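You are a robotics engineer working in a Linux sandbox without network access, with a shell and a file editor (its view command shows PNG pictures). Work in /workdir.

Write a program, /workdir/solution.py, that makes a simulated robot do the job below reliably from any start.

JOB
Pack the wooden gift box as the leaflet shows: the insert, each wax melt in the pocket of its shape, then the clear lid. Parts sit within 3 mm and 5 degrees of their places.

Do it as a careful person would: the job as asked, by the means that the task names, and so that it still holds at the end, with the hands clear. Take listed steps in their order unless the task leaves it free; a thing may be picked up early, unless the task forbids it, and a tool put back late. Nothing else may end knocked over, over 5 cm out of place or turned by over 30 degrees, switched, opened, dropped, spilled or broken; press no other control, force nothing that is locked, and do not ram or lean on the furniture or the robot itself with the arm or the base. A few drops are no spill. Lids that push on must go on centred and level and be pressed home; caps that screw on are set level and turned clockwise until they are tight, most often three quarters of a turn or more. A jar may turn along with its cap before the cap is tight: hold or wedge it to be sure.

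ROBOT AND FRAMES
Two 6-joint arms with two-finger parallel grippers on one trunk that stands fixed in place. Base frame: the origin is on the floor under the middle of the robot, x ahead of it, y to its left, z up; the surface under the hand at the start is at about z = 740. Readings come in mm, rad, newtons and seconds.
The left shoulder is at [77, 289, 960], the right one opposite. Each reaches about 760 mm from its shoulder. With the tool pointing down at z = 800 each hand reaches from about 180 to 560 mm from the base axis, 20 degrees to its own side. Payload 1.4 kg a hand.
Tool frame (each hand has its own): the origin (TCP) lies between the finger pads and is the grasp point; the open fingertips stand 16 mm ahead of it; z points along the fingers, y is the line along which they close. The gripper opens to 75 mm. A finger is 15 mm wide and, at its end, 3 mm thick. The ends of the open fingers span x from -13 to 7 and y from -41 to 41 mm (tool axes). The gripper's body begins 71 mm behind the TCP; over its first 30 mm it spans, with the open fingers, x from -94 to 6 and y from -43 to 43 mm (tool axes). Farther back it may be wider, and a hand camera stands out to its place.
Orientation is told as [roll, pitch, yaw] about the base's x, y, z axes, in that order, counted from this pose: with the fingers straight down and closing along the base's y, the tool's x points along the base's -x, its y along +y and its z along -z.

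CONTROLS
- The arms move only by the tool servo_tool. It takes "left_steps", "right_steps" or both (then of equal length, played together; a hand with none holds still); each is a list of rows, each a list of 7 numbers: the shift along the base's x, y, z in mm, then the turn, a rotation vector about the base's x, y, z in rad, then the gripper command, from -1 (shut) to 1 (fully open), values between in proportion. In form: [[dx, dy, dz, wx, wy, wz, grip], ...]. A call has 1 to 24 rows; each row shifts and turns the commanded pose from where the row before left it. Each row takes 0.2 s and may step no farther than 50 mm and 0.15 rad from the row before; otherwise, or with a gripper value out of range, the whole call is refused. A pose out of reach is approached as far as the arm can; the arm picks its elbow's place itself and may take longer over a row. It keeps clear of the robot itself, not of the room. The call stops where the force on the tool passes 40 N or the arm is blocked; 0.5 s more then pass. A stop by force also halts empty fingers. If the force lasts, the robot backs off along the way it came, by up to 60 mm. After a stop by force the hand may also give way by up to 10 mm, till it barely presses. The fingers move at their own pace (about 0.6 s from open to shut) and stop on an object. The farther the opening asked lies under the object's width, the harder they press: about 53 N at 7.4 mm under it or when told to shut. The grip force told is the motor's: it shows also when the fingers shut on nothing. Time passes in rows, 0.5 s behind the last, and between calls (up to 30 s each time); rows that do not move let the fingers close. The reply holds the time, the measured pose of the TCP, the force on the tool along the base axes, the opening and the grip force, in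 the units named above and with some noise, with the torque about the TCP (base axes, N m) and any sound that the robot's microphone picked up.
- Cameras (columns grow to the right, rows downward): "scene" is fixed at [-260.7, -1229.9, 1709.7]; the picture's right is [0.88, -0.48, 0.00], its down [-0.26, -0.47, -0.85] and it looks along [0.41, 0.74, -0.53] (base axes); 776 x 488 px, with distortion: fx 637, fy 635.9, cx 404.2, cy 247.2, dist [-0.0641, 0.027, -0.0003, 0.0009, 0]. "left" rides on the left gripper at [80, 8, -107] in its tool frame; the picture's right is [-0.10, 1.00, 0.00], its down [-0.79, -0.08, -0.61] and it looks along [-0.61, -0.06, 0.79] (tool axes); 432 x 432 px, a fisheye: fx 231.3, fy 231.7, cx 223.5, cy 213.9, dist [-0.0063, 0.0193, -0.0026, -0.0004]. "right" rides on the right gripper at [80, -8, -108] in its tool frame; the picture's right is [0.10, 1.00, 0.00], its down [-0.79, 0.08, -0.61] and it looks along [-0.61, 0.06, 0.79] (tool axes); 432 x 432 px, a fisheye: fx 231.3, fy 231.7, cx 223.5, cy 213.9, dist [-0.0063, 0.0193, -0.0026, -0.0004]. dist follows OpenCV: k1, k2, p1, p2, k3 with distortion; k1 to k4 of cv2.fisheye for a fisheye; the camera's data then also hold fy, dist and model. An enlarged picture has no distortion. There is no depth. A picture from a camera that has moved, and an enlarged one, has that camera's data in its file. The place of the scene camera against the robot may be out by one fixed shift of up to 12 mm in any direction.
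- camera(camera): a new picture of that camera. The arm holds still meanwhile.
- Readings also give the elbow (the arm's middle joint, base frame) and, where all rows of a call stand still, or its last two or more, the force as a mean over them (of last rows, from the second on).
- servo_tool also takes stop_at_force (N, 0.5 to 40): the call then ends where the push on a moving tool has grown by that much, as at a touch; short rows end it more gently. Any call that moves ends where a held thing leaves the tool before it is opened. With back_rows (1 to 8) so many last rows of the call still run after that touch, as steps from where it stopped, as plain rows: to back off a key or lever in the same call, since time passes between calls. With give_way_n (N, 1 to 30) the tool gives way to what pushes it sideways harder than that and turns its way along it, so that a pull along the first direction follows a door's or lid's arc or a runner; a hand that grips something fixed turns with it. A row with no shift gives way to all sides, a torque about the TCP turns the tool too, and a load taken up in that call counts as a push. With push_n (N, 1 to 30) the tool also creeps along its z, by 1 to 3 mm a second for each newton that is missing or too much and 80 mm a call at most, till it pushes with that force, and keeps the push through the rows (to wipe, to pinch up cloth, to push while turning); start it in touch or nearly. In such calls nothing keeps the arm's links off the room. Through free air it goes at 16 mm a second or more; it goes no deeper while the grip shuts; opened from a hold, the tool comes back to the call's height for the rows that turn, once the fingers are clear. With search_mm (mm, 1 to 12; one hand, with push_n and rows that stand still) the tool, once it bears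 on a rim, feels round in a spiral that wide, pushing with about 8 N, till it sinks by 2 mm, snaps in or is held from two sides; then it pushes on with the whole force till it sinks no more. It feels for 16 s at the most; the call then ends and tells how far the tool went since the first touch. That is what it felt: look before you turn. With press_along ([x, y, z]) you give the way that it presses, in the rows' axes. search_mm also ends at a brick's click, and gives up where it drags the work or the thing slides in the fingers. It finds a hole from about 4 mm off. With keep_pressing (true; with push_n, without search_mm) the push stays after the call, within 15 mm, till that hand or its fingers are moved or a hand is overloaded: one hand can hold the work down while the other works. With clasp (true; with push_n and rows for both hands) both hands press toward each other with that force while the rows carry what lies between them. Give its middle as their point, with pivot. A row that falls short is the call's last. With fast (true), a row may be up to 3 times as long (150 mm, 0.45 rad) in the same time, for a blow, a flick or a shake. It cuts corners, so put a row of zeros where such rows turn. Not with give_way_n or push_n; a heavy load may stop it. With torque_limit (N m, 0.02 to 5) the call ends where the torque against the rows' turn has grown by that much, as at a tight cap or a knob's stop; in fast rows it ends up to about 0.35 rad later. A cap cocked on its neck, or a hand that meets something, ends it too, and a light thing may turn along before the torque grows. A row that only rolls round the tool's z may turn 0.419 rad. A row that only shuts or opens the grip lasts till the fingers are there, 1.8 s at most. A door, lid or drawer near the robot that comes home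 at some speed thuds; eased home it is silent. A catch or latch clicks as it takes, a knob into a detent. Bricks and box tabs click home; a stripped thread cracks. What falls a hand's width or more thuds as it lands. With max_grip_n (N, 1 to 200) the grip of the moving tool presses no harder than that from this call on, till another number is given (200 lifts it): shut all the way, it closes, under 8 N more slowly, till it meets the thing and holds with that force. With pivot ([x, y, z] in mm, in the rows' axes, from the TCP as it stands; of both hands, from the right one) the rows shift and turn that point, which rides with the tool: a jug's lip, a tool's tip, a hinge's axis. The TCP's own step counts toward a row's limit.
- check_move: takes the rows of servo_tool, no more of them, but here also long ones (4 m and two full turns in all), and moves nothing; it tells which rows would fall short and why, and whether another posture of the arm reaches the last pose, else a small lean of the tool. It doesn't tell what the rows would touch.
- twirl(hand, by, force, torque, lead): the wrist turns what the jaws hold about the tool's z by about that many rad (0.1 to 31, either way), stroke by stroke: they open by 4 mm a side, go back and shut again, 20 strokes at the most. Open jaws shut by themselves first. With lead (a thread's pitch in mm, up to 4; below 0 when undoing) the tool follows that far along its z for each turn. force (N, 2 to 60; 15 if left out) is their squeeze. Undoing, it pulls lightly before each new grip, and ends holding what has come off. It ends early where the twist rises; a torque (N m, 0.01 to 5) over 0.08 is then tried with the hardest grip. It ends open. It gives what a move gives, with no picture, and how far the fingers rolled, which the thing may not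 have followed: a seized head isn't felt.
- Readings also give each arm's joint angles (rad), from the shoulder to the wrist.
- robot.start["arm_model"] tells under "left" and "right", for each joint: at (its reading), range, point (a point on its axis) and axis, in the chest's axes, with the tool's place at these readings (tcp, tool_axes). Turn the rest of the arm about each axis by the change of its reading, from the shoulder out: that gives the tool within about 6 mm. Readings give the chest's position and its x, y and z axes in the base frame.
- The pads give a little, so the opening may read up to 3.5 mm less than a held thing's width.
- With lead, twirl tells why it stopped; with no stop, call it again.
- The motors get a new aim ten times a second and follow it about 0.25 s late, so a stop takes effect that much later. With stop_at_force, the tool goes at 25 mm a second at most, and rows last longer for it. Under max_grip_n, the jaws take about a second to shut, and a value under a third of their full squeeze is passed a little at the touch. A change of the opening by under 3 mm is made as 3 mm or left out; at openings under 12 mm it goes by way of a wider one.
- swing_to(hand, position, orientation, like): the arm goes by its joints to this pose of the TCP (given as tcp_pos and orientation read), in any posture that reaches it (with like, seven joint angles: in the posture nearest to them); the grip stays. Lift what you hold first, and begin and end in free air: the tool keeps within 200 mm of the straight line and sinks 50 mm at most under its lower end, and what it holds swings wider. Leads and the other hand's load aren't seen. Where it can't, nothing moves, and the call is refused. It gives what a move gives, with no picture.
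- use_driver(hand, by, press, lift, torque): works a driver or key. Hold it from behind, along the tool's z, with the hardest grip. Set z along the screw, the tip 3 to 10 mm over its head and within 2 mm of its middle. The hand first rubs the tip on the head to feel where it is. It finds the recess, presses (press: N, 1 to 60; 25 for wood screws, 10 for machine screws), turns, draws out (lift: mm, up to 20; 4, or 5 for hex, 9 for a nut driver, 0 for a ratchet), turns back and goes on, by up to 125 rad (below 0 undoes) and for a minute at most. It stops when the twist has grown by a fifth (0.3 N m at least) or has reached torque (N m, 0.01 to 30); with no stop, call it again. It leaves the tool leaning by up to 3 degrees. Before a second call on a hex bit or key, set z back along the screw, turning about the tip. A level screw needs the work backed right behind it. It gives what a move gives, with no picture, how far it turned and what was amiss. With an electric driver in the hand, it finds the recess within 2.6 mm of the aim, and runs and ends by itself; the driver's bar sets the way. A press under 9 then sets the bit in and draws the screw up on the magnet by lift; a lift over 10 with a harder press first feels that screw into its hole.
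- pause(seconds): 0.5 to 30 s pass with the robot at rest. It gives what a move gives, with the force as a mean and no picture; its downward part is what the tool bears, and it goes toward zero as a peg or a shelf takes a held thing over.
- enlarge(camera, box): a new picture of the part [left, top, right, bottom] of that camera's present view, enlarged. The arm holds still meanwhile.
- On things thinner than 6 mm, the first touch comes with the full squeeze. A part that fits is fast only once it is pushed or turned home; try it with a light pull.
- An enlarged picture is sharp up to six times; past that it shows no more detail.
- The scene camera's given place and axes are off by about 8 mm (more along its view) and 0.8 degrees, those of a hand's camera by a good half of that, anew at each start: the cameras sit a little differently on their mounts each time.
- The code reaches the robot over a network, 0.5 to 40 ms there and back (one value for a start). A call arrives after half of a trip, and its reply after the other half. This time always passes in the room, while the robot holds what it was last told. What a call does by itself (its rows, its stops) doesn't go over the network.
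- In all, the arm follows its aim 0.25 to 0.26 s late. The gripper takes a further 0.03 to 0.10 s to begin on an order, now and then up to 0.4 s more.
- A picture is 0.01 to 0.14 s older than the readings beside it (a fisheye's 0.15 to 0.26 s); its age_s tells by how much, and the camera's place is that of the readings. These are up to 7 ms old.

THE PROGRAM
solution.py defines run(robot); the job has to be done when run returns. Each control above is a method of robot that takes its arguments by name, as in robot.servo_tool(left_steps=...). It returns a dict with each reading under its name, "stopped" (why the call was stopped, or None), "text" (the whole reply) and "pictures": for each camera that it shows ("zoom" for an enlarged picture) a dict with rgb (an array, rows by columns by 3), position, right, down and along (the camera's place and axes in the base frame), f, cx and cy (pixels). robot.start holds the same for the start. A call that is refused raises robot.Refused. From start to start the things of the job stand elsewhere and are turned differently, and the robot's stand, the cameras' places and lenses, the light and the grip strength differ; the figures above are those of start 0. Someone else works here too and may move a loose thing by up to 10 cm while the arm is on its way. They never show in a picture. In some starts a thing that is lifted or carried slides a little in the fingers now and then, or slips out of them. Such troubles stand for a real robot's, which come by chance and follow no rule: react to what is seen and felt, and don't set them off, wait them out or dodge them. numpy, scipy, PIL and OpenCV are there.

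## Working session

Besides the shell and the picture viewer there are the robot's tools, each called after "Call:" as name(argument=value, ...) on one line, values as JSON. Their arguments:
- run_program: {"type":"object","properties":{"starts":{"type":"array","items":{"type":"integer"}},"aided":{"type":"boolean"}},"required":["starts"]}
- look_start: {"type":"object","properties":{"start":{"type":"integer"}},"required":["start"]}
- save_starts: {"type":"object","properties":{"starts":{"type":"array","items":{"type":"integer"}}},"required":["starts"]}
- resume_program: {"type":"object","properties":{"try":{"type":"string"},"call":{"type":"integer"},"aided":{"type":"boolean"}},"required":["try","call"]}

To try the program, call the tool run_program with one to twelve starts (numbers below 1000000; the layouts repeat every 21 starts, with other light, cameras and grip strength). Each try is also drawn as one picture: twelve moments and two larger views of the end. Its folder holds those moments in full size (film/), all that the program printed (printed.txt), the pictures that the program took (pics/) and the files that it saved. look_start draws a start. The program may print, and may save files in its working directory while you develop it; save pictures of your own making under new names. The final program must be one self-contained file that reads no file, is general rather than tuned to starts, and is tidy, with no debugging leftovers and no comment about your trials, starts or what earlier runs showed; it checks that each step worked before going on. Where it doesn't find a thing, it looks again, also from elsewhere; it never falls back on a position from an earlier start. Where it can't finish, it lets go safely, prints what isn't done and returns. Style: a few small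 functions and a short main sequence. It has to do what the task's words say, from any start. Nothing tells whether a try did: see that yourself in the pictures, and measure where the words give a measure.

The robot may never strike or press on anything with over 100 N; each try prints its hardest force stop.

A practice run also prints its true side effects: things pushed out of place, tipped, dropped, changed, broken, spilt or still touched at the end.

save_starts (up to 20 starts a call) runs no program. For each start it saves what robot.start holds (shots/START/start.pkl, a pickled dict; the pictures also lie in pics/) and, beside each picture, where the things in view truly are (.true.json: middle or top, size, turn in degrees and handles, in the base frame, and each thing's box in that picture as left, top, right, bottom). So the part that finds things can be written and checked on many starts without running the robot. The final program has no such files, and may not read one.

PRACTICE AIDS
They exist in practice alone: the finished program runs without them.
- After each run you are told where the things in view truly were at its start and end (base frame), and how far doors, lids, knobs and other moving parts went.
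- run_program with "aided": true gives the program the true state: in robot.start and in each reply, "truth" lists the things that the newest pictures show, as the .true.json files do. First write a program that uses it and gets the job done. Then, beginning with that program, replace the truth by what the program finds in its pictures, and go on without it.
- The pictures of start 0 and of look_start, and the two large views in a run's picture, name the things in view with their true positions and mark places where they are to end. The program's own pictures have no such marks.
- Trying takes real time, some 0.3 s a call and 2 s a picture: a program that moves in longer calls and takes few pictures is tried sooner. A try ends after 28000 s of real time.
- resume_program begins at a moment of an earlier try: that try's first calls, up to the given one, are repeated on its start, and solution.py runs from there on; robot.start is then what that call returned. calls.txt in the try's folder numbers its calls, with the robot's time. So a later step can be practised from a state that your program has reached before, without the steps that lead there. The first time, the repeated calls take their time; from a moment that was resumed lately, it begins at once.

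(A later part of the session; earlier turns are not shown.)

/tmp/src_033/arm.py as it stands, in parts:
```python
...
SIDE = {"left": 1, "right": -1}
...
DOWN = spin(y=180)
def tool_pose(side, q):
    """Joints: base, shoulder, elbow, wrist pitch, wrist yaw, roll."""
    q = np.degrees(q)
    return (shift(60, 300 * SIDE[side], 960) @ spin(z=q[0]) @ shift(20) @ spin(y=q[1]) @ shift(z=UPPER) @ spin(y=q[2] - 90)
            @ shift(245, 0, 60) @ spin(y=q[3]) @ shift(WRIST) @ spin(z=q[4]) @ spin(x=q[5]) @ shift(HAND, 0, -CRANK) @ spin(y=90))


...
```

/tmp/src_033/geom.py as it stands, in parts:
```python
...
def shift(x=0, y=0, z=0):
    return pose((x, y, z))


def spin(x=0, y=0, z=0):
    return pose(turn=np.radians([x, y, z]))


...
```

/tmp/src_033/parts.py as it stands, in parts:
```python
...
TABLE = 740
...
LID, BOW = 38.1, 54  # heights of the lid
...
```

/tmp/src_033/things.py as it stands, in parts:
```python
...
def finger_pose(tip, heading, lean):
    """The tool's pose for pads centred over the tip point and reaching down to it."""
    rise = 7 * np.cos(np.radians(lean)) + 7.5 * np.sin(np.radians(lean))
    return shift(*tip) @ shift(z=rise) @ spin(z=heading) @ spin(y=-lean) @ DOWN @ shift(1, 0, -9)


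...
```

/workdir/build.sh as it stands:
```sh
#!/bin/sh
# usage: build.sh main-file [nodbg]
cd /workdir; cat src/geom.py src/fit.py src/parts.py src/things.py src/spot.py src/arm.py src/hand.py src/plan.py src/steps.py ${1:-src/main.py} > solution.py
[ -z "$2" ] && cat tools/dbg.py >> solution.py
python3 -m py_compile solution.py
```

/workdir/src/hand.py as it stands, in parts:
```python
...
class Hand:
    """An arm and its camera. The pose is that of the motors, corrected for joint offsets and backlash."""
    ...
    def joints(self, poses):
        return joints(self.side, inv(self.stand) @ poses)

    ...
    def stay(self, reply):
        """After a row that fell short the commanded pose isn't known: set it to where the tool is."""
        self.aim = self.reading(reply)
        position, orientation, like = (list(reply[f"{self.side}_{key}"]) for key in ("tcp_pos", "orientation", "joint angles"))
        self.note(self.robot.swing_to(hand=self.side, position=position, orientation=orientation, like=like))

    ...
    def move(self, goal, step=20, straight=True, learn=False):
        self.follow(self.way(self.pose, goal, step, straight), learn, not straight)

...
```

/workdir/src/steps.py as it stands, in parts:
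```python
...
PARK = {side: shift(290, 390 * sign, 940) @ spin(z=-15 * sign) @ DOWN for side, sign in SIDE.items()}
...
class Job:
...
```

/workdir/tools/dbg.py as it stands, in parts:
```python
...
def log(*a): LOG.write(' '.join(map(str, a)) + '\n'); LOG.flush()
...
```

Call:
run_program(starts=[43,52,53,54], aided=true)

```text
start 43: the program ran to its end; ended at 192 s after 122 calls; force stops 0; side effects: none; picture: runs/034_start43/film.png
truly, at the start (base frame, mm): cream box insert middle [515.0, -271.0, 754.0], turned -2.0 degrees; pink heart wax melt middle [311.0, 11.0, 751.0], turned -24.0 degrees; orange hexagon wax melt middle [343.0, 131.0, 751.0], turned 179.0 degrees; yellow star wax melt middle [388.0, 18.0, 751.0], turned 54.0 degrees; blue drop wax melt middle [372.0, -93.0, 751.0], turned 18.0 degrees; green square wax melt middle [366.0, -290.0, 751.0], turned 154.0 degrees; purple triangle wax melt middle [362.0, -212.0, 751.0], turned 86.0 degrees; clear ribboned lid middle [498.0, 144.0, 767.0], turned -5.0 degrees; mould funnel middle [373.0, 315.0, 754.0], turned -80.0 degrees; wooden gift box middle [518.0, -75.0, 749.0], turned -90.0 degrees; pink mould half middle [478.0, 320.0, 786.0], turned -70.0 degrees; yellow mould band middle [343.0, 415.0, 746.0], turned -99.0 degrees
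truly, at the end (base frame, mm): cream box insert middle [516.0, -77.0, 760.0], turned -90.0 degrees; pink heart wax melt middle [311.0, 11.0, 751.0], turned -24.0 degrees; orange hexagon wax melt middle [343.0, 131.0, 751.0], turned 179.0 degrees; yellow star wax melt middle [546.0, -129.0, 771.0], turned 101.0 degrees; blue drop wax melt middle [372.0, -93.0, 751.0], turned 18.0 degrees; green square wax melt middle [366.0, -290.0, 751.0], turned 154.0 degrees; purple triangle wax melt middle [362.0, -212.0, 751.0], turned 86.0 degrees; clear ribboned lid middle [498.0, 144.0, 767.0], turned -5.0 degrees; yellow mould band middle [343.0, 415.0, 746.0], turned -99.0 degrees; mould funnel middle [373.0, 315.0, 754.0], turned -80.0 degrees; red mould band middle [343.0, 515.0, 746.0], turned -85.0 degrees; pink mould half middle [478.0, 320.0, 786.0], turned -70.0 degrees; steel mould foot middle [458.0, 465.0, 757.0], turned -90.0 degrees; blue mould band middle [373.0, 615.0, 746.0], turned -78.0 degrees; pink mould half middle [478.0, 605.0, 786.0], turned 75.0 degrees; pin stand middle [463.0, 700.0, 767.0], turned -90.0 degrees
DROPPED insert 20/42
DROPPED star 11/17
the hands don't get at the star
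the hands don't get at the star
the hands don't get at the star
the hands don't get at the star
the hands don't get at the star
the hands don't get at the star
the hands don't get at the star
the hands don't get at the star
the hands don't get at the star
the hands don't get at the star
the hands don't get at the star
the hands don't get at the star
the hands don't get at the star
not done: star
not done: hexagon
not done: heart
not done: triangle
not done: square
not done: drop
not done: lid

start 52: the program ran to its end; ended at 1175 s after 735 calls; force stops 0; side effects: none; picture: runs/034_start52/film.png
truly, at the start (base frame, mm): cream box insert middle [517.0, -240.0, 754.0], turned 7.0 degrees; pink heart wax melt middle [353.0, -196.0, 751.0], turned -100.0 degrees; orange hexagon wax melt middle [349.0, 251.0, 751.0], turned 29.0 degrees; yellow star wax melt middle [397.0, -81.0, 751.0], turned 119.0 degrees; blue drop wax melt middle [301.0, -305.0, 751.0], turned 23.0 degrees; green square wax melt middle [306.0, -34.0, 751.0], turned 83.0 degrees; purple triangle wax melt middle [310.0, 185.0, 751.0], turned 33.0 degrees; clear ribboned lid middle [504.0, 180.0, 767.0], turned 5.0 degrees; wooden gift box middle [518.0, -25.0, 749.0], turned -90.0 degrees; mould funnel middle [373.0, 365.0, 754.0], turned -80.0 degrees; pink mould half middle [478.0, 370.0, 786.0], turned -70.0 degrees; yellow mould band middle [343.0, 465.0, 746.0], turned -99.0 degrees; leaflet middle [732.0, -25.0, 873.0], turned -90.0 degrees
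truly, at the end (base frame, mm): cream box insert middle [512.0, -27.0, 760.0], turned -91.0 degrees; pink heart wax melt middle [543.0, 34.0, 761.0], turned -91.0 degrees; orange hexagon wax melt middle [544.0, -27.0, 761.0], turned 29.0 degrees; yellow star wax melt middle [543.0, -92.0, 761.0], turned 17.0 degrees; blue drop wax melt middle [482.0, 35.0, 761.0], turned -91.0 degrees; green square wax melt middle [479.0, -27.0, 761.0], turned -1.0 degrees; purple triangle wax melt middle [476.0, -86.0, 761.0], turned 30.0 degrees; clear ribboned lid middle [513.0, -27.0, 773.0], turned 89.0 degrees; mould funnel middle [373.0, 365.0, 754.0], turned -80.0 degrees; yellow mould band middle [343.0, 465.0, 746.0], turned -99.0 degrees; pink mould half middle [478.0, 370.0, 786.0], turned -70.0 degrees; red mould band middle [343.0, 565.0, 746.0], turned -85.0 degrees; steel mould foot middle [458.0, 515.0, 757.0], turned -90.0 degrees; blue mould band middle [373.0, 665.0, 746.0], turned -78.0 degrees; pink mould half middle [478.0, 655.0, 786.0], turned 75.0 degrees; pin stand middle [463.0, 750.0, 767.0], turned -90.0 degrees
DROPPED insert 23/48
DROPPED star 7/11
DROPPED hexagon 11/20
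the lid has moved
DROPPED heart 3/17
DROPPED triangle 17/23
DROPPED square 7/25
DROPPED drop 16/69
DROPPED lid 5/11

start 53: the program ran to its end; ended at 198 s after 121 calls; force stops 0; side effects: none; picture: runs/034_start53/film.png
truly, at the start (base frame, mm): cream box insert middle [542.0, -162.0, 754.0], turned -179.0 degrees; pink heart wax melt middle [421.0, -23.0, 751.0], turned -87.0 degrees; orange hexagon wax melt middle [425.0, 69.0, 751.0], turned 13.0 degrees; yellow star wax melt middle [389.0, 210.0, 751.0], turned 0.0 degrees; blue drop wax melt middle [457.0, 142.0, 751.0], turned -22.0 degrees; green square wax melt middle [399.0, -100.0, 751.0], turned -118.0 degrees; purple triangle wax melt middle [341.0, 10.0, 751.0], turned -16.0 degrees; clear ribboned lid middle [548.0, 314.0, 767.0], turned -10.0 degrees; wooden gift box middle [568.0, 75.0, 749.0], turned -90.0 degrees; mould funnel middle [423.0, 465.0, 754.0], turned -80.0 degrees; pink mould half middle [528.0, 470.0, 786.0], turned -70.0 degrees; yellow mould band middle [393.0, 565.0, 746.0], turned -99.0 degrees; leaflet middle [782.0, 75.0, 873.0], turned -90.0 degrees
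truly, at the end (base frame, mm): cream box insert middle [567.0, 76.0, 760.0], turned -90.0 degrees; pink heart wax melt middle [421.0, -23.0, 751.0], turned -87.0 degrees; orange hexagon wax melt middle [425.0, 69.0, 751.0], turned 13.0 degrees; yellow star wax melt middle [602.0, 13.0, 771.0], turned 88.0 degrees; blue drop wax melt middle [457.0, 142.0, 751.0], turned -22.0 degrees; green square wax melt middle [399.0, -100.0, 751.0], turned -118.0 degrees; purple triangle wax melt middle [341.0, 10.0, 751.0], turned -16.0 degrees; clear ribboned lid middle [548.0, 314.0, 767.0], turned -10.0 degrees; mould funnel middle [423.0, 465.0, 754.0], turned -80.0 degrees; yellow mould band middle [393.0, 565.0, 746.0], turned -99.0 degrees; pink mould half middle [528.0, 470.0, 786.0], turned -70.0 degrees; red mould band middle [393.0, 665.0, 746.0], turned -85.0 degrees; steel mould foot middle [508.0, 615.0, 757.0], turned -90.0 degrees; blue mould band middle [423.0, 765.0, 746.0], turned -78.0 degrees
DROPPED insert 11/23
DROPPED star 10/16
the hands don't get at the star
the hands don't get at the star
the hands don't get at the star
the hands don't get at the star
the hands don't get at the star
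the hands don't get at the star
the hands don't get at the star
the hands don't get at the star
the hands don't get at the star
the hands don't get at the star
the hands don't get at the star
the hands don't get at the star
the hands don't get at the star
not done: star
not done: hexagon
not done: heart
not done: triangle
not done: square
not done: drop
not done: lid

start 54: the program ran to its end; ended at 1634 s after 1013 calls; force stops 0; side effects: none; picture: runs/034_start54/film.png
truly, at the start (base frame, mm): cream box insert middle [519.0, -292.0, 754.0], turned -14.0 degrees; pink heart wax melt middle [453.0, -93.0, 751.0], turned -149.0 degrees; orange hexagon wax melt middle [403.0, 73.0, 751.0], turned -72.0 degrees; yellow star wax melt middle [342.0, 6.0, 751.0], turned -165.0 degrees; blue drop wax melt middle [391.0, -60.0, 751.0], turned 82.0 degrees; green square wax melt middle [364.0, -313.0, 751.0], turned 80.0 degrees; purple triangle wax melt middle [354.0, 146.0, 751.0], turned 60.0 degrees; clear ribboned lid middle [552.0, 153.0, 767.0], turned -2.0 degrees; mould funnel middle [423.0, 315.0, 754.0], turned -80.0 degrees; wooden gift box middle [568.0, -75.0, 749.0], turned -90.0 degrees; pink mould half middle [528.0, 320.0, 786.0], turned -70.0 degrees; yellow mould band middle [393.0, 415.0, 746.0], turned -99.0 degrees
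truly, at the end (base frame, mm): cream box insert middle [538.0, -74.0, 760.0], turned -94.0 degrees; pink heart wax melt middle [574.0, -15.0, 761.0], turned -94.0 degrees; orange hexagon wax melt middle [570.0, -76.0, 761.0], turned 146.0 degrees; yellow star wax melt middle [565.0, -138.0, 761.0], turned 122.0 degrees; blue drop wax melt middle [513.0, -10.0, 761.0], turned -95.0 degrees; green square wax melt middle [507.0, -72.0, 761.0], turned 87.0 degrees; purple triangle wax melt middle [501.0, -131.0, 761.0], turned 27.0 degrees; clear ribboned lid middle [552.0, 153.0, 767.0], turned -2.0 degrees; yellow mould band middle [393.0, 415.0, 746.0], turned -99.0 degrees; mould funnel middle [423.0, 315.0, 754.0], turned -80.0 degrees; red mould band middle [393.0, 515.0, 746.0], turned -85.0 degrees; pink mould half middle [528.0, 320.0, 786.0], turned -70.0 degrees; steel mould foot middle [508.0, 465.0, 757.0], turned -90.0 degrees; blue mould band middle [423.0, 615.0, 746.0], turned -78.0 degrees; pink mould half middle [528.0, 605.0, 786.0], turned 75.0 degrees; pin stand middle [513.0, 700.0, 767.0], turned -90.0 degrees
stopped in row 6 (right hand): the held thing left the tool; the commanded pose is now the measured one
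DROPPED insert 23/48
the insert isn't where it was
DROPPED star 15/23
DROPPED hexagon 8/15
the hand is held up
DROPPED heart 4/25
DROPPED triangle 14/19
DROPPED square 5/17
DROPPED drop 6/25
the fingers don't get round the lid
the hand is held up
the hand is held up
the hand is held up
the fingers don't get round the lid
the hand is held up
the hand is held up
not done: lid
```

```bash
cd /workdir; for s in 43 53; do n=$(grep -n "DROPPED star" runs/034_start$s/log.txt | cut -d: -f1); echo == $s; sed -n "$n,$((n+9))p" runs/034_start$s/log.txt | grep -v swoop | cut -c1-170; done; echo == 54; n=$(grep -n "^INSPECT" runs/034_start54/log.txt | head -1 | cut -d: -f1); sed -n "$((n-14)),$((n+62))p" runs/034_start54/log.txt | grep -v "swoop" | cut -c1-150
```

```text
== 43
PRINT #113 DROPPED star 11/17
RECOVER #113 t170
  travel r [ 1.2 -0.4  2.7] stretch 436
  #119 star ok 0.79(9) f1083 [ 538.8 -130.2  767.4] yaw -24.9 tilt 90.5 true [546.0, -129.0] z748.0 yaw 101.0 tilt 90
SURVEY #119 lost [] right [  0.    4.8   4.  -13.9  -6.    8. ]
PUT_ASIDE #119 t179 star
PRINT #119 the hands don't get at the star
RECOVER #119 t179
PUT_ASIDE #119 t179 star
PRINT #119 the hands don't get at the star
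== 53
PRINT #111 DROPPED star 10/16
RECOVER #111 t172
  travel l [-2.1  1.6 -3.5] stretch 464
  #117 star ok 0.83(9) f1193 [598.9   6.5 769.7] yaw -131.0 tilt 91.2 true [602.0, 13.0] z748.0 yaw 88.0 tilt 90
SURVEY #117 lost [] left [-0.  16.5 -3.  37.7 25.7 29.9]
PUT_ASIDE #117 t182 star
PRINT #117 the hands don't get at the star
RECOVER #117 t182
PUT_ASIDE #117 t182 star
PRINT #117 the hands don't get at the star
== 54
  #721 drop ok 0.90(2) f411 [530.6 -11.1 752.5] yaw -90.0 tilt 1.4 true [533.0, -13.0] z753.0 yaw -91.0 tilt 2
  #721 insert ok 0.88(2) f411 [561.5 -72.7 745.7] yaw -90.4 tilt 0.1 true [563.0, -76.0] z746.0 yaw -91.0 tilt 0
  misfit 0.9 2.8 3.4 [0.4 0.7 3. ] [-0.6 -1.   0.3]
LEAVE #721 t1155 right drop
  #723 drop ok 0.96(2) f411 [529.9 -10.8 749.3] yaw -90.6 tilt 0.1 true [533.0, -14.0] z750.0 yaw -91.0 tilt 0
  #723 insert ok 0.88(2) f411 [561.5 -72.5 745.9] yaw -90.4 tilt 0.1 true [563.0, -76.0] z746.0 yaw -91.0 tilt 0
  misfit 0.6 -0.7 -0.7 [ 0.5  0.1 -0.7] [ 0.   0.  -0.2]
  by -30
SHOVE #724 t1159    
  travel r [3.7 2.1 5.8] stretch 479
  #727 insert ok 0.76(9) f230 [563.5 -74.7 745.1] yaw -90.2 tilt 0.1 true [563.0, -76.0] z746.0 yaw -91.0 tilt 0
  settle x5 [4.3 1.2 4.7] 0.9deg F [3.8 1.1 0.7]
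  #736 insert ok 0.80(9) f230 [550.6 -72.3 744.2] yaw -91.7 tilt 0.2 true [550.0, -75.0] z746.0 yaw -93.0 tilt 0
INSPECT #736 t1182
  travel r [1.6 1.8 6.9] stretch 471
  #738 insert ok 0.86(4) f230 [550.1 -72.7 744.7] yaw -91.6 tilt 0.1 true [550.0, -75.0] z746.0 yaw -93.0 tilt 0
  #739 insert ok 0.79(7) f329 [550.7 -72.3 745. ] yaw -91.3 tilt 0.2 true [550.0, -75.0] z746.0 yaw -93.0 tilt 0
  #740 box ok 0.90(2) f230 [551.5 -72.4 738.9] yaw -91.5 tilt 0.4 true [551.0, -75.0] z740.0 yaw -93.0 tilt 0
  #741 star ok 0.90(2) f1317 [ 581.6 -134.8  748.8] yaw -91.4 tilt 0.3 true [577.0, -139.0] z750.0 yaw 123.0 tilt 0
  #742 hexagon ok 0.59(7) f1414 [582.5 -73.3 748.8] yaw 28.9 tilt 0.5 true [581.0, -77.0] z750.0 yaw 148.0 tilt 180
  #743 heart ok 0.91(2) f1432 [584.1 -11.7 748.6] yaw -91.4 tilt 0.7 true [583.0, -15.0] z750.0 yaw -93.0 tilt 0
  #744 triangle ok 0.80(7) f1052 [ 517.4 -134.1  748.3] yaw -90.2 tilt 0.5 true [513.0, -133.0] z750.0 yaw 29.0 tilt 0
  #745 square ok 0.95(2) f1081 [519.  -72.4 747.8] yaw 179.0 tilt 0.5 true [517.0, -74.0] z750.0 yaw 88.0 tilt 0
  #746 drop ok 0.82(7) f1055 [520.   -9.8 748.2] yaw -91.4 tilt 0.8 true [522.0, -12.0] z750.0 yaw -93.0 tilt 0
  by -20
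SHOVE #746 t1186    
  travel r [ 4.7  2.1 10.4] stretch 484
  #749 insert ok 0.81(9) f230 [548.9 -71.9 745.9] yaw -91.4 tilt 0.1 true [550.0, -75.0] z746.0 yaw -93.0 tilt 0
  settle x5 [1.6 0.6 1.8] 0.5deg F [3.2 1.3 0.1]
  #758 insert ok 0.85(9) f230 [538.8 -70.7 744.5] yaw -92.6 tilt 0.2 true [538.0, -74.0] z746.0 yaw -94.0 tilt 0
 plan left width 18 lean 15 head -3>15 via [426.3 121.7 740. ] yaw 15.0 tilt 0.0
PICK #758 t1210 left lid  
  travel r [-1.2  2.5  4. ] stretch 354
  travel l [ 7. -0. 11.] stretch 486
  #765 lid ok 0.85(4) f230 [551.  150.9 739.3] yaw -3.0 tilt 0.0 true [552.0, 153.0] z740.0 yaw -2.0 tilt 0
  settle x5 [-3.3  0.8  1.3] 1.2deg F [-2.9  1.7  0.6]
  #771 lid ok 0.82(7) f230 [552.1 150.4 738.4] yaw -3.2 tilt 0.1 true [552.0, 153.0] z740.0 yaw -2.0 tilt 0
  settle x5 [ 6.8 -1.5  5. ] 1.2deg F [ 8.7 -2.8 -1.2]
  #777 lid ok 0.87(2) f230 [552.7 149.8 739.7] yaw -3.0 tilt 0.1 true [552.0, 153.0] z740.0 yaw -2.0 tilt 0
  settle x5 [ 7.  -1.3  8.5] 1.3deg F [ 5.3 -0.4  1.8]
  #783 lid ok 0.83(7) f230 [549.5 151.8 738.4] yaw -3.3 tilt 0.1 true [552.0, 153.0] z740.0 yaw -2.0 tilt 0
  settle x5 [ 6.6 -2.2  7.2] 1.3deg F [-0.7 -0.3  0.5]
  #789 lid ok 0.87(2) f230 [551.3 151.2 739.7] yaw -3.4 tilt 0.1 true [552.0, 153.0] z740.0 yaw -2.0 tilt 0
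  settle x5 [ 7.5 -2.4  6.6] 1.5deg F [ 9.9 -3.2 -0.9]
PRINT #794 the fingers don't get round the lid
RECOVER #794 t1271
INSPECT #795 t1274
  travel l [-1.6  1.2  6.7] stretch 344
  travel r [2.  1.3 9.6] stretch 463
  #801 insert ok 0.92(4) f230 [537.1 -70.4 745.8] yaw -92.2 tilt 0.0 true [538.0, -74.0] z746.0 yaw -94.0 tilt 0
  #802 insert ok 0.79(7) f329 [536.9 -69.9 746.1] yaw -92.4 tilt 0.1 true [538.0, -74.0] z746.0 yaw -94.0 tilt 0
  #803 box ok 0.93(2) f230 [537.8 -70.1 740. ] yaw -92.5 tilt 0.2 true [539.0, -73.0] z740.0 yaw -94.0 tilt 0
  #804 star ok 0.89(2) f1300 [ 567.1 -132.8  750. ] yaw -92.0 tilt 0.4 true [565.0, -138.0] z750.0 yaw 122.0 tilt 0
  #805 hexagon ok 0.65(7) f1388 [568.9 -71.4 749.9] yaw 27.7 tilt 0.1 true [570.0, -76.0] z750.0 yaw 146.0 tilt 180
  #806 heart ok 0.88(2) f1401 [571.7 -10.  750. ] yaw -92.7 tilt 0.5 true [574.0, -15.0] z750.0 yaw -94.0 tilt 0
  #807 triangle ok 0.84(7) f1027 [ 502.9 -131.   750. ] yaw -91.4 tilt 0.1 true [501.0, -131.0] z750.0 yaw 27.0 tilt 0
  #808 square ok 0.96(2) f1048 [505.6 -69.3 749.5] yaw 178.0 tilt 0.2 true [507.0, -72.0] z750.0 yaw 87.0 tilt 0
  #809 drop ok 0.86(2) f1035 [508.   -6.6 750. ] yaw -92.7 tilt 0.5 true [513.0, -10.0] z750.0 yaw -95.0 tilt 0
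 plan left width 18 lean 15 head -3>15 via [426.3 121.7 740. ] yaw 15.0 tilt 0.0
PICK #809 t1289 left lid  
  travel r [-0.7  2.6  3.4] stretch 354
  travel l [11.2 -3.1 12.6] stretch 487
  #816 lid ok 0.86(9) f230 [551.2 151.7 739.9] yaw -3.3 tilt 0.0 true [552.0, 153.0] z740.0 yaw -2.0 tilt 0
  settle x5 [ 7.7 -2.8  8.6] 1.4deg F [ 4.3 -2.1 -1.4]
  #822 lid ok 0.83(7) f230 [549.8 151.9 738.7] yaw -3.5 tilt 0.0 true [552.0, 153.0] z740.0 yaw -2.0 tilt 0
PRINT #827 the hand is held up
RECOVER #827 t1326
INSPECT #828 t1329
  travel l [0.8 1.4 5. ] stretch 346
  travel r [3.  1.1 8.9] stretch 463
  #834 insert ok 0.92(4) f230 [538.1 -70.9 746.1] yaw -92.3 tilt 0.0 true [538.0, -74.0] z746.0 yaw -94.0 tilt 0
  #835 insert ok 0.79(7) f330 [537.9 -70.4 746.2] yaw -92.5 tilt 0.1 true [538.0, -74.0] z746.0 yaw -94.0 tilt 0
  #836 box ok 0.93(2) f230 [538.8 -70.6 740.2] yaw -92.6 tilt 0.3 true [539.0, -73.0] z740.0 yaw -94.0 tilt 0
  #837 star ok 0.88(2) f1320 [ 568.  -133.5  750. ] yaw -92.1 tilt 0.3 true [565.0, -138.0] z750.0 yaw 122.0 tilt 0
  #838 hexagon ok 0.63(7) f1391 [569.8 -72.1 750. ] yaw 27.6 tilt 0.3 true [570.0, -76.0] z750.0 yaw 146.0 tilt 180
  #839 heart ok 0.90(2) f1409 [572.8 -10.6 750.2] yaw -92.8 tilt 0.6 true [574.0, -15.0] z750.0 yaw -94.0 tilt 0
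```

```bash
cd /workdir && sed -n '772,778p' runs/034_start54/calls.txt | cut -c1-260; ls runs/034_start54; grep -c . runs/034_start54/calls.txt; grep "settle" runs/034_start54/log.txt | tail -32 | cut -c1-60 | paste - - ; grep -n "held up" -B12 runs/034_start54/log.txt | head -16 | cut -c1-150
```

```text
772 1241.0 s servo_tool
773 1242.5 s servo_tool
774 1244.1 s servo_tool
775 1245.6 s servo_tool
776 1247.2 s servo_tool
777 1247.2 s camera
778 1249.0 s servo_tool
calls.txt
film
film.png
log.txt
pics
printed.txt
rec.pkl
solution.py
1013
  settle x5 [-0.8  0.9 -0.2] 0.1deg F [-2.6 -0.4 -1.5]	  settle x2 [-0.2  0.6  0.2] 0.1deg F [-1.8  1.2 -0.2]
  settle x1 [0.1 0.1 0.8] 0.2deg F [-4.8  1.2  2. ]	  settle x2 [ 0.9 -0.1 -0.1] 0.2deg F [ 5.   1.  -2.8]
  settle x1 [0.6 0.4 0.4] 0.1deg F [ 6.   3.5 -1. ]	  settle x2 [-0.1 -0.5  1.6] 0.4deg F [ 0.4 -0.7  2.9]
  settle x3 [0.6 0.1 0.1] 0.2deg F [ 6.2  4.4 -1.3]	  settle x5 [2.3 1.3 1.2] 0.4deg F [ 1.7  0.7 -0.5]
  settle x2 [ 1.6  0.6 -0.3] 0.3deg F [ 6.9  3.7 -2. ]	  settle x5 [3.6 2.8 2.9] 0.8deg F [ 2.3  1.1 -0.5]
  settle x5 [1.5 0.7 1.5] 0.4deg F [ 4.6  1.4 -1.8]	  settle x5 [3.  1.5 2.5] 0.5deg F [ 3.8  0.7 -0.1]
  settle x5 [ 1.2  1.  -0.2] 0.2deg F [-2.7 -1.3  1.2]	  settle x3 [2.3 2.3 3.2] 0.7deg F [1.8 1.3 0.2]
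  settle x5 [4.3 1.2 4.7] 0.9deg F [3.8 1.1 0.7]	  settle x5 [1.6 0.6 1.8] 0.5deg F [3.2 1.3 0.1]
  settle x5 [-3.3  0.8  1.3] 1.2deg F [-2.9  1.7  0.6]	  settle x5 [ 6.8 -1.5  5. ] 1.2deg F [ 8.7 -2.8 -1.2]
  settle x5 [ 7.  -1.3  8.5] 1.3deg F [ 5.3 -0.4  1.8]	  settle x5 [ 6.6 -2.2  7.2] 1.3deg F [-0.7 -0.3  0.5]
  settle x5 [ 7.5 -2.4  6.6] 1.5deg F [ 9.9 -3.2 -0.9]	  settle x5 [ 7.7 -2.8  8.6] 1.4deg F [ 4.3 -2.1 -1.4]
  settle x5 [ 9.5 -2.5  7.7] 1.7deg F [ 2.5  0.2 -1.6]	  settle x5 [ 9.6 -3.5  7.1] 1.7deg F [ 3.9 -1.4 -1.5]
  settle x5 [10.4 -3.   8.5] 1.9deg F [ 7.8 -2.5 -0.9]	  settle x5 [-1.8 -0.1  4.9] 0.8deg F [ 9.2 -3.5 -1. ]
  settle x5 [ 5.7 -2.1  5.1] 1.1deg F [ 3.5 -1.3 -1.3]	  settle x5 [ 7.7 -2.4  5.8] 1.3deg F [ 8.4 -3.6 -0.9]
  settle x5 [ 6.8 -1.8  6.5] 1.2deg F [ 5.7 -1.7 -1.8]	  settle x5 [ 4.3 -1.7  5.3] 0.8deg F [ 0.2 -0.5  0.9]
  settle x5 [ 6.5 -2.3  5.2] 1.1deg F [ 4.1 -1.5 -2.6]	  settle x5 [ 8.3 -2.   7.5] 1.5deg F [ 8.9 -2.7 -0.7]
304-  misfit 0.6 3.1 3.4 [ 0.5 -0.   3.2] [ 0.1 -0.4  0.3]
305-LEAVE #387 t618 right hexagon
306-  #389 hexagon ok 0.85(2) f396 [599.4 -72.2 750.6] yaw 29.9 tilt 0.1 true [596.0, -76.0] z750.0 yaw 149.0 tilt 180
307-  #389 insert ok 0.91(2) f396 [567.1 -72.3 746.9] yaw -89.9 tilt 0.0 true [565.0, -75.0] z746.0 yaw -91.0 tilt 0
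308-  misfit 0.3 -0.3 -0.2 [ 0.2 -0.1 -0.3] [-0.1 -0.1 -0.2]
309- plan left width 34 lean 39 head -90>-30 
310-PICK #390 t623 left heart  
311-  travel r [1.3 0.3 6.4] stretch 352
312-  travel l [ 3.5 -3.3 13.1] stretch 462
313-  #397 heart ok 0.89(4) f782 [ 454.1 -100.2  740.1] yaw -149.5 tilt 0.0 true [453.0, -93.0] z740.0 yaw -149.0 tilt 0
314-  settle x5 [ 3.  -2.2  2.7] 0.4deg F [ 2.5 -1.8 -1.6]
315-  #403 heart ok 0.79(7) f1227 [ 454.7 -100.9  741. ] yaw -148.7 tilt 0.1 true [453.0, -93.0] z740.0 yaw -149.0 tilt 0
316:PRINT #405 the hand is held up
--
622-  #805 hexagon ok 0.65(7) f1388 [568.9 -71.4 749.9] yaw 27.7 tilt 0.1 true [570.0, -76.0] z750.0 yaw 146.0 tilt 180
623-  #806 heart ok 0.88(2) f1401 [571.7 -10.  750. ] yaw -92.7 tilt 0.5 true [574.0, -15.0] z750.0 yaw -94.0 tilt 0
```

```bash
cd /workdir && cat > /tmp/probe.py <<'E'

def run(robot):
    job = Job(robot)
    _send = Hand.send
    def send(h, poses, **o):
        _send(h, poses, **o); h.cmd = joints(h.side, poses[-1])[0]
    Hand.send = send
    for hand, y in zip(job.hands, (153, -153)):
        grip = finger_pose((0, 0, LID + 3), 0, 15)
        for x, z in ((552, 45), (552, 25), (500, 45), (420, 45), (552, 45), (552, 30)):
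            goal = shift(x, y, TABLE + z) @ grip
            hand.move(shift(z=20) @ goal, 22, straight=False)
            log('GOAL', hand.side, x, z, 'stretch %.0f' % hand.joints(goal)[1])
            for k in range(5):
                q0 = hand.motors.copy()
                hand.move(goal, 6, learn=True)
                f = lambda v: np.round(1000 * v).astype(int)
                log('  off', (hand.pose - goal)[:3, 3], 'err', f(hand.links - hand.joints(goal)[0]), 'moved', f(hand.motors - q0), 'cmd-mot', f(hand.cmd - hand.motors), 'sag', f(hand.sag)[1:4], 'fr', f(hand.friction)[1:4])
        hand.move(PARK[hand.side], 22, straight=False)
E
./build.sh /tmp/probe.py
```

```text
(no output)
```

Call:
run_program(starts=[54], aided=true)

```text
start 54: the program ran to its end; ended at 128 s after 76 calls; force stops 0; side effects: none; picture: runs/035_start54/film.png
truly, at the start (base frame, mm): cream box insert middle [519.0, -292.0, 754.0], turned -14.0 degrees; pink heart wax melt middle [453.0, -93.0, 751.0], turned -149.0 degrees; orange hexagon wax melt middle [403.0, 73.0, 751.0], turned -72.0 degrees; yellow star wax melt middle [342.0, 6.0, 751.0], turned -165.0 degrees; blue drop wax melt middle [391.0, -60.0, 751.0], turned 82.0 degrees; green square wax melt middle [364.0, -313.0, 751.0], turned 80.0 degrees; purple triangle wax melt middle [354.0, 146.0, 751.0], turned 60.0 degrees; clear ribboned lid middle [552.0, 153.0, 767.0], turned -2.0 degrees; mould funnel middle [423.0, 315.0, 754.0], turned -80.0 degrees; wooden gift box middle [568.0, -75.0, 749.0], turned -90.0 degrees; pink mould half middle [528.0, 320.0, 786.0], turned -70.0 degrees; yellow mould band middle [393.0, 415.0, 746.0], turned -99.0 degrees
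truly, at the end (base frame, mm): cream box insert middle [519.0, -292.0, 754.0], turned -14.0 degrees; pink heart wax melt middle [453.0, -93.0, 751.0], turned -149.0 degrees; orange hexagon wax melt middle [403.0, 73.0, 751.0], turned -72.0 degrees; yellow star wax melt middle [342.0, 6.0, 751.0], turned -165.0 degrees; blue drop wax melt middle [391.0, -60.0, 751.0], turned 82.0 degrees; green square wax melt middle [364.0, -313.0, 751.0], turned 80.0 degrees; purple triangle wax melt middle [354.0, 146.0, 751.0], turned 60.0 degrees; clear ribboned lid middle [552.0, 153.0, 767.0], turned -2.0 degrees; yellow mould band middle [393.0, 415.0, 746.0], turned -99.0 degrees; mould funnel middle [423.0, 315.0, 754.0], turned -80.0 degrees; red mould band middle [393.0, 515.0, 746.0], turned -85.0 degrees; pink mould half middle [528.0, 320.0, 786.0], turned -70.0 degrees; steel mould foot middle [508.0, 465.0, 757.0], turned -90.0 degrees; blue mould band middle [423.0, 615.0, 746.0], turned -78.0 degrees; pink mould half middle [528.0, 605.0, 786.0], turned 75.0 degrees; pin stand middle [513.0, 700.0, 767.0], turned -90.0 degrees
```

```bash
cd /workdir && cut -c1-190 runs/035_start54/log.txt | tr -s ' ' | head -74
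```

```text
GOAL left 552 45 stretch 485
 off [ 4.2 -1.9 4.8] err [ 0 0 -18 1 -5 1] moved [ -9 30 61 -70 -18 -2] cmd-mot [ -5 20 19 -17 -9 4] sag [ 0 -4 2] fr [20 14 18]
 off [-1.2 1.7 -1.4] err [0 0 5 1 6 1] moved [ 0 -2 23 0 19 0] cmd-mot [0 2 5 2 8 2] sag [ 0 -5 2] fr [20 13 18]
 off [0.1 0.1 0.2] err [ 0 0 -1 1 -1 1] moved [ 0 0 -12 0 -15 0] cmd-mot [ 0 0 -17 2 -11 2] sag [ 0 -5 2] fr [20 12 18]
 off [0.1 0.1 0.2] err [ 0 0 -1 1 -1 1] moved [0 0 0 2 1 0] cmd-mot [ 0 0 -5 0 -1 2] sag [ 0 -5 2] fr [20 12 18]
 off [0.1 0.1 0.2] err [ 0 0 -1 1 -1 1] moved [2 0 0 0 0 0] cmd-mot [-2 0 -5 2 0 2] sag [ 0 -5 2] fr [20 12 18]
GOAL left 552 25 stretch 480
 off [ 2.7 -0.7 2.7] err [ 0 3 -15 4 -1 1] moved [ 0 20 43 -65 0 0] cmd-mot [ 0 17 23 -21 0 2] sag [-1 0 0] fr [19 14 19]
 off [ 0.7 -0.1 -1.4] err [ 0 3 1 -6 -1 1] moved [ 0 -4 16 -10 2 0] cmd-mot [ 0 -23 13 -13 -2 2] sag [-2 -1 2] fr [20 14 18]
 off [-4.3 1.4 -2.3] err [ 0 3 3 13 -1 1] moved [-2 0 2 26 0 0] cmd-mot [ 2 -24 -3 7 0 2] sag [-2 -1 -2] fr [21 14 15]
 off [ 1.8 -0.4 -1.8] err [ 0 3 3 -13 -1 1] moved [ 0 0 -2 -33 0 0] cmd-mot [ 0 -26 -21 -4 0 2] sag [-3 -3 2] fr [21 14 13]
 off [ 1. -0.2 1. ] err [ 0 1 -5 1 -1 1] moved [ 0 -2 -12 21 0 0] cmd-mot [ 0 -25 -12 13 0 2] sag [-3 -1 2] fr [21 13 13]
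GOAL left 500 45 stretch 437
 off [ 1.1 -1.2 1.4] err [-2 1 -7 3 0 -1] moved [ 8 30 40 -66 -2 2] cmd-mot [ 6 17 18 -14 2 0] sag [-4 1 1] fr [21 14 13]
 off [-1.2 -0.5 -1.8] err [-2 1 6 -4 0 -1] moved [ 0 -2 13 -7 0 -2] cmd-mot [ 7 -2 9 -8 0 4] sag [-4 -1 2] fr [21 12 13]
 off [-2.3 0.9 -1.2] err [ 0 1 3 6 0 -1] moved [ 2 0 -9 17 0 2] cmd-mot [ 6 -4 -17 9 0 0] sag [-4 -2 0] fr [21 13 13]
 off [ 1.1 -0.3 -0.5] err [ 0 1 1 -6 0 -1] moved [ -2 0 -2 -19 0 0] cmd-mot [ 3 -4 -17 -6 0 2] sag [-4 -2 2] fr [21 14 13]
 off [-0.5 0.3 -0.6] err [ 0 1 1 1 0 -1] moved [-1 0 2 14 0 0] cmd-mot [ 2 -4 -4 14 0 2] sag [-4 -2 2] fr [21 14 13]
GOAL left 420 45 stretch 366
 off [ 0.5 -0.2 0.5] err [-1 -1 0 -1 2 -1] moved [ -2 28 47 -75 0 0] cmd-mot [-4 19 12 -9 0 2] sag [-3 -2 3] fr [21 14 13]
 off [ 0.5 -0.2 0.5] err [-1 -1 0 -1 2 -1] moved [ 2 -2 0 0 -2 0] cmd-mot [-1 -1 -2 3 2 2] sag [-3 -2 3] fr [21 14 13]
 off [ 0.5 -0.2 0.5] err [-1 -1 0 -1 2 -1] moved [0 0 0 0 0 0] cmd-mot [ 1 -3 -2 3 0 2] sag [-3 -2 3] fr [21 14 13]
 off [ 0.5 -0.2 0.5] err [-1 -1 0 -1 2 -1] moved [ 0 0 -2 0 0 0] cmd-mot [ 1 -3 0 3 0 2] sag [-3 -2 3] fr [21 14 13]
 off [ 0.5 -0.2 0.5] err [-1 -1 0 -1 2 -1] moved [0 0 0 0 0 0] cmd-mot [ 1 -3 -2 3 0 2] sag [-3 -2 3] fr [21 14 13]
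GOAL left 552 45 stretch 485
 off [0.3 0. 3.1] err [-1 -7 1 1 2 1] moved [ -2 24 73 -89 2 -2] cmd-mot [ 3 25 10 -11 -2 4] sag [-1 -3 2] fr [23 13 13]
 off [-0.5 0.2 -0.3] err [-1 0 1 1 2 1] moved [-2 7 0 0 0 0] cmd-mot [ 3 22 -3 2 0 2] sag [-1 -3 2] fr [23 13 13]
 off [-0.5 0.2 -0.3] err [-1 0 1 1 2 1] moved [ 0 -2 -1 2 0 0] cmd-mot [ 1 1 -2 0 0 2] sag [-1 -3 2] fr [23 13 13]
 off [-0.5 0.2 -0.3] err [-1 0 1 1 2 1] moved [0 0 0 0 0 0] cmd-mot [ 1 -1 -3 2 0 2] sag [-1 -3 2] fr [23 13 13]
 off [-0.5 0.2 -0.3] err [-1 0 1 1 2 1] moved [0 0 0 0 0 0] cmd-mot [ 1 -1 -3 2 0 2] sag [-1 -3 2] fr [23 13 13]
GOAL left 552 30 stretch 481
 off [0. 0.1 1.5] err [-1 0 -6 7 2 1] moved [ 0 18 40 -70 0 0] cmd-mot [ 1 22 17 -18 0 2] sag [-1 -1 0] fr [23 14 15]
 off [-1.4 0.5 -1.5] err [-1 0 6 -1 2 1] moved [ 0 0 12 -8 0 0] cmd-mot [ 1 -1 8 -14 0 2] sag [-1 -2 0] fr [23 13 14]
 off [ 2.7 -0.7 2.5] err [-1 0 -9 -1 2 1] moved [ 0 -2 -21 1 0 0] cmd-mot [ 1 1 -6 -1 0 2] sag [-1 0 0] fr [23 10 14]
 off [-0.9 0.4 -1.5] err [-1 0 6 -3 2 1] moved [ 0 2 21 -3 0 0] cmd-mot [ 1 -3 5 3 0 2] sag [-1 -1 0] fr [23 9 14]
 off [0.2 0. 2.8] err [ -1 0 -11 12 2 1] moved [ 0 0 -23 22 0 0] cmd-mot [ 1 -1 1 3 0 2] sag [-1 1 -3] fr [23 7 13]
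GOAL right 552 45 stretch 485
 off [2.8 1.7 3. ] err [ 1 -10 8 -17 3 1] moved [ 0 18 85 -88 14 0] cmd-mot [ 0 30 -7 1 11 2] sag [ 3 -11 7] fr [22 8 14]
 off [-1.4 0.4 0.3] err [ 1 -2 2 4 3 1] moved [ 0 8 -12 28 0 0] cmd-mot [ 0 27 -21 17 -1 2] sag [ 4 -12 6] fr [23 8 13]
 off [-0.9 0.6 -0.1] err [1 0 0 3 3 1] moved [ 2 2 -2 -8 -2 0] cmd-mot [ -2 26 -21 -10 1 2] sag [ 4 -12 5] fr [23 9 13]
 off [-0.4 0.7 -0.1] err [1 0 0 1 3 1] moved [ 0 0 2 -2 0 0] cmd-mot [ 0 4 -14 -9 -1 2] sag [ 4 -12 5] fr [23 9 14]
 off [-0.4 0.7 -0.1] err [1 0 0 1 3 1] moved [ 0 -2 0 0 0 0] cmd-mot [ 0 6 -12 5 -1 2] sag [ 4 -12 5] fr [23 9 14]
GOAL right 552 25 stretch 480
 off [2.5 1.6 2.5] err [ 1 6 -20 8 3 1] moved [ 0 24 33 -57 0 0] cmd-mot [ 0 21 16 -17 -1 2] sag [ 2 -6 2] fr [22 13 16]
 off [ 0.3 1. -1.2] err [ 1 6 -6 1 3 1] moved [ 2 -3 14 -7 0 0] cmd-mot [ -2 -26 13 -15 -1 2] sag [ 0 -4 2] fr [23 14 16]
 off [ 0.3 1. -1.2] err [ 1 6 -6 1 3 1] moved [0 0 0 0 0 0] cmd-mot [ 0 -30 16 2 -1 2] sag [-2 -3 2] fr [25 14 16]
 off [-0.9 0.6 -2. ] err [ 1 5 -1 1 3 1] moved [-2 -2 5 0 0 0] cmd-mot [ 2 -32 12 2 -1 2] sag [-3 -2 2] fr [26 14 16]
 off [-0.9 0.6 -2. ] err [ 1 5 -1 1 3 1] moved [ 0 0 -1 0 0 0] cmd-mot [ 0 -34 -1 2 -1 2] sag [-5 -2 2] fr [27 14 16]
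GOAL right 500 45 stretch 437
 off [-1.1 0.5 -0.5] err [ 0 -2 6 -3 6 0] moved [ 2 34 46 -67 19 -14] cmd-mot [ 5 25 6 -11 6 -10] sag [-4 -4 3] fr [28 12 15]
 off [-2.2 -1.6 -1.6] err [ 0 3 1 8 -4 0] moved [ -2 5 -11 18 -18 0] cmd-mot [ 2 21 -18 11 -10 2] sag [-5 -4 1] fr [27 13 13]
 off [0.5 0.2 1.6] err [ 0 -4 1 -1 1 0] moved [ 0 -11 0 -16 13 2] cmd-mot [ 0 -28 -4 -11 8 0] sag [-4 -4 1] fr [26 13 13]
 off [0.2 0.1 0.7] err [ 0 -2 1 -1 1 0] moved [-2 6 0 2 -2 -2] cmd-mot [ 2 25 -4 -1 0 4] sag [-3 -4 1] fr [27 13 13]
 off [0.2 0.1 0.7] err [ 0 -2 1 -1 1 0] moved [0 0 0 0 0 0] cmd-mot [ 0 26 -4 1 -2 2] sag [-2 -4 1] fr [27 13 13]
GOAL right 420 45 stretch 366
 off [-0.5 0.7 -1.1] err [ 3 2 2 -2 -3 6] moved [ -8 47 37 -69 10 -9] cmd-mot [ -7 23 7 -10 12 -16] sag [-3 -5 2] fr [27 12 13]
 off [ 2.5 -0.1 3.7] err [ -1 -11 2 -6 -3 -1] moved [ -4 -17 0 -4 0 -7] cmd-mot [ -5 -19 -5 6 -1 -13] sag [ 0 -5 2] fr [24 12 13]
 off [-1.7 -0.9 -3.7] err [ 1 9 2 1 -3 -1] moved [ 9 24 0 14 0 0] cmd-mot [ 4 15 -5 14 -1 0] sag [-2 -5 2] fr [22 12 13]
 off [-1. -0.7 -1.5] err [ 1 3 2 1 -3 -1] moved [ -2 -10 0 -2 0 0] cmd-mot [ 1 -27 -5 4 -1 0] sag [-3 -5 2] fr [22 12 13]
 off [-0.5 -0.5 -0. ] err [ 1 -1 2 1 -3 -1] moved [ 0 -4 0 0 0 0] cmd-mot [ -1 -25 -5 2 -1 0] sag [-3 -5 2] fr [22 12 13]
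GOAL right 552 45 stretch 485
 off [ 0.7 -0.5 3.2] err [ 0 -14 14 -11 -2 -2] moved [ 1 21 79 -89 -2 1] cmd-mot [-2 33 -7 0 1 -1] sag [ 1 -9 5] fr [26 9 13]
 off [-1.6 -1.2 -1. ] err [ 0 -3 9 -1 -2 -2] moved [ 0 11 -11 17 0 0] cmd-mot [ -1 30 -27 19 -1 0] sag [ 2 -12 5] fr [26 11 13]
 off [ 0.6 -0.5 -0.4] err [ 0 4 -6 3 -2 -2] moved [ 0 7 -15 4 0 0] cmd-mot [ -1 24 -17 1 -1 0] sag [ 1 -10 5] fr [25 10 13]
 off [ 0.8 -0.4 0.5] err [ 0 2 -6 3 -2 -2] moved [ 0 -6 5 -4 0 0] cmd-mot [ -1 -27 7 -13 -1 0] sag [ 0 -8 3] fr [26 11 14]
 off [ 0.8 -0.4 0.5] err [ 0 2 -6 3 -2 -2] moved [0 0 0 0 0 0] cmd-mot [ -1 -28 10 -17 -1 0] sag [ 0 -6 2] fr [26 13 16]
GOAL right 552 30 stretch 481
 off [ 0.9 -0.4 0.4] err [ 0 1 -3 0 -2 -2] moved [ 0 22 45 -70 0 0] cmd-mot [ -1 25 11 -14 -1 0] sag [-1 -5 2] fr [26 14 16]
 off [-1.3 -1.1 -2. ] err [ 0 1 6 -1 -2 -2] moved [-1 -1 9 -1 0 0] cmd-mot [ 0 0 3 3 -1 0] sag [-1 -7 2] fr [26 13 16]
 off [-1.3 -1.1 -2. ] err [ 0 1 6 -1 -2 -2] moved [ 0 1 -3 0 0 0] cmd-mot [ -1 -2 -28 2 -1 0] sag [-1 -9 2] fr [26 14 16]
 off [-0.5 -0.8 -1.9] err [ 0 3 2 -1 -2 -2] moved [ 1 2 -7 1 0 0] cmd-mot [ -2 -3 -25 1 -1 0] sag [ -1 -10 2] fr [26 14 16]
 off [-0.5 -0.8 -1.9] err [ 0 3 2 -1 -2 -2] moved [ 0 -3 3 -1 0 0] cmd-mot [ -1 -31 -13 3 -1 0] sag [ -2 -10 2] fr [27 14 16]
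END calls 76 sim 128 cpu 1
```

```bash
cd /workdir && cat > /tmp/probe.py <<'E'

def run(robot):
    job = Job(robot)
    f = lambda v: np.round(1000 * v).astype(int)
    def bias(hand, tag):
        """command minus motors, averaged over slow approaches from both sides"""
        q0, out = joints(hand.side, shift(450, 200 * SIDE[hand.side], 900) @ spin(y=-15) @ DOWN)[0], []
        for way in (1, -1, 1, -1):
            d = way * np.array([1, 1, 1, 1, 1, 1]) * 0.07
            hand.send([tool_pose(hand.side, q0 + d * s) for s in [1, 1, 1, *np.linspace(1, 0, 12), 0, 0]])
            out.append(q0 - hand.motors)
        log(tag, hand.side, f(np.mean(out, 0)), 'half', f((out[1] + out[3] - out[0] - out[2]) / 4))
    L, R = job.hands
    for h in job.hands:
        h.move(shift(450, 200 * SIDE[h.side], 900) @ spin(y=-15) @ DOWN, 22, straight=False)
        bias(h, 'fresh')
    for k in range(2):
        try:
            R.send([shift(x=8 * i, z=-2 * i) @ R.aim for i in range(1, 10)], stop_at_force=0.5)
        except Stopped as e:
            log('stop', e, STATE['last']['text'][:500])
        for h in job.hands: bias(h, 'after stop')
    r = robot.check_move(left_steps=[[0, 0, 0, 0, 0, 0, 1]]); log(r['text'][:400], list(r))
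    for h in job.hands:
        h.stay(robot.pause(seconds=0.5))
    for h in job.hands: bias(h, 'after stay')
E
./build.sh /tmp/probe.py
```

```text
(no output)
```

Call:
run_program(starts=[54], aided=true)

```text
start 54: the program ran to its end; ended at 147 s after 42 calls; force stops 0; side effects: none; picture: runs/036_start54/film.png
truly, at the start (base frame, mm): cream box insert middle [519.0, -292.0, 754.0], turned -14.0 degrees; pink heart wax melt middle [453.0, -93.0, 751.0], turned -149.0 degrees; orange hexagon wax melt middle [403.0, 73.0, 751.0], turned -72.0 degrees; yellow star wax melt middle [342.0, 6.0, 751.0], turned -165.0 degrees; blue drop wax melt middle [391.0, -60.0, 751.0], turned 82.0 degrees; green square wax melt middle [364.0, -313.0, 751.0], turned 80.0 degrees; purple triangle wax melt middle [354.0, 146.0, 751.0], turned 60.0 degrees; clear ribboned lid middle [552.0, 153.0, 767.0], turned -2.0 degrees; mould funnel middle [423.0, 315.0, 754.0], turned -80.0 degrees; wooden gift box middle [568.0, -75.0, 749.0], turned -90.0 degrees; pink mould half middle [528.0, 320.0, 786.0], turned -70.0 degrees; yellow mould band middle [393.0, 415.0, 746.0], turned -99.0 degrees
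truly, at the end (base frame, mm): cream box insert middle [519.0, -292.0, 754.0], turned -14.0 degrees; pink heart wax melt middle [453.0, -93.0, 751.0], turned -149.0 degrees; orange hexagon wax melt middle [403.0, 73.0, 751.0], turned -72.0 degrees; yellow star wax melt middle [342.0, 6.0, 751.0], turned -165.0 degrees; blue drop wax melt middle [391.0, -60.0, 751.0], turned 82.0 degrees; green square wax melt middle [364.0, -313.0, 751.0], turned 80.0 degrees; purple triangle wax melt middle [354.0, 146.0, 751.0], turned 60.0 degrees; clear ribboned lid middle [552.0, 153.0, 767.0], turned -2.0 degrees; pink mould half middle [528.0, 320.0, 786.0], turned -70.0 degrees; mould funnel middle [423.0, 315.0, 754.0], turned -80.0 degrees; wooden gift box middle [568.0, -75.0, 749.0], turned -90.0 degrees; yellow mould band middle [393.0, 415.0, 746.0], turned -99.0 degrees; steel mould foot middle [508.0, 465.0, 757.0], turned -90.0 degrees; leaflet middle [782.0, -75.0, 873.0], turned -90.0 degrees; red mould band middle [393.0, 515.0, 746.0], turned -85.0 degrees; leaflet middle [782.0, 465.0, 873.0], turned -90.0 degrees
```

```bash
cd /workdir && cut -c1-260 runs/036_start54/log.txt | tr -s ' ' | grep -v "^left_\|^right_\|^time\|^chest" | head -40; grep -n '!!' runs/034_start54/log.txt | cut -c1-160 | head -20
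```

```text
fresh left [-2 -5 1 -4 2 0] half [ 2 22 11 13 12 9]
fresh right [ 1 -3 -5 3 -1 1] half [ 6 22 13 13 8 12]
 !!STOP stopped in row 2 (right hand): the force on the tool changed by as much as was asked; the commanded pose now lies on the row's line, as far along as the tool got
stop stopped in row 2 (right hand): the force on the tool changed by as much as was asked; the commanded pose now lies on the row's line, as far along as the tool got time_s: 42.5
after stop left [-5 9 10 4 16 8] half [ 4 20 15 11 10 8]
after stop right [-3 11 0 2 0 -2] half [ 6 21 10 12 9 12]
 !!STOP stopped in row 1 (right hand): the force on the tool changed by as much as was asked; the commanded pose now lies on the row's line, as far along as the tool got
stop stopped in row 1 (right hand): the force on the tool changed by as much as was asked; the commanded pose now lies on the row's line, as far along as the tool got time_s: 76.6
after stop left [-5 26 15 11 26 16] half [ 4 22 13 11 10 10]
after stop right [-2 7 -3 -1 -1 -3] half [ 5 23 12 14 9 11]
every row is in reach ['stopped', 'text', 'every row is in reach', 'truth', 'pictures']
after stay left [ 1 -5 1 -2 0 2] half [ 3 21 12 10 10 10]
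after stay right [ 1 -6 2 -4 -1 1] half [ 5 22 10 15 9 10]
END calls 42 sim 147 cpu 0
38:   !!STOP stopped in row 6 (right hand): the held thing left the tool; the commanded pose is now the measured one
```

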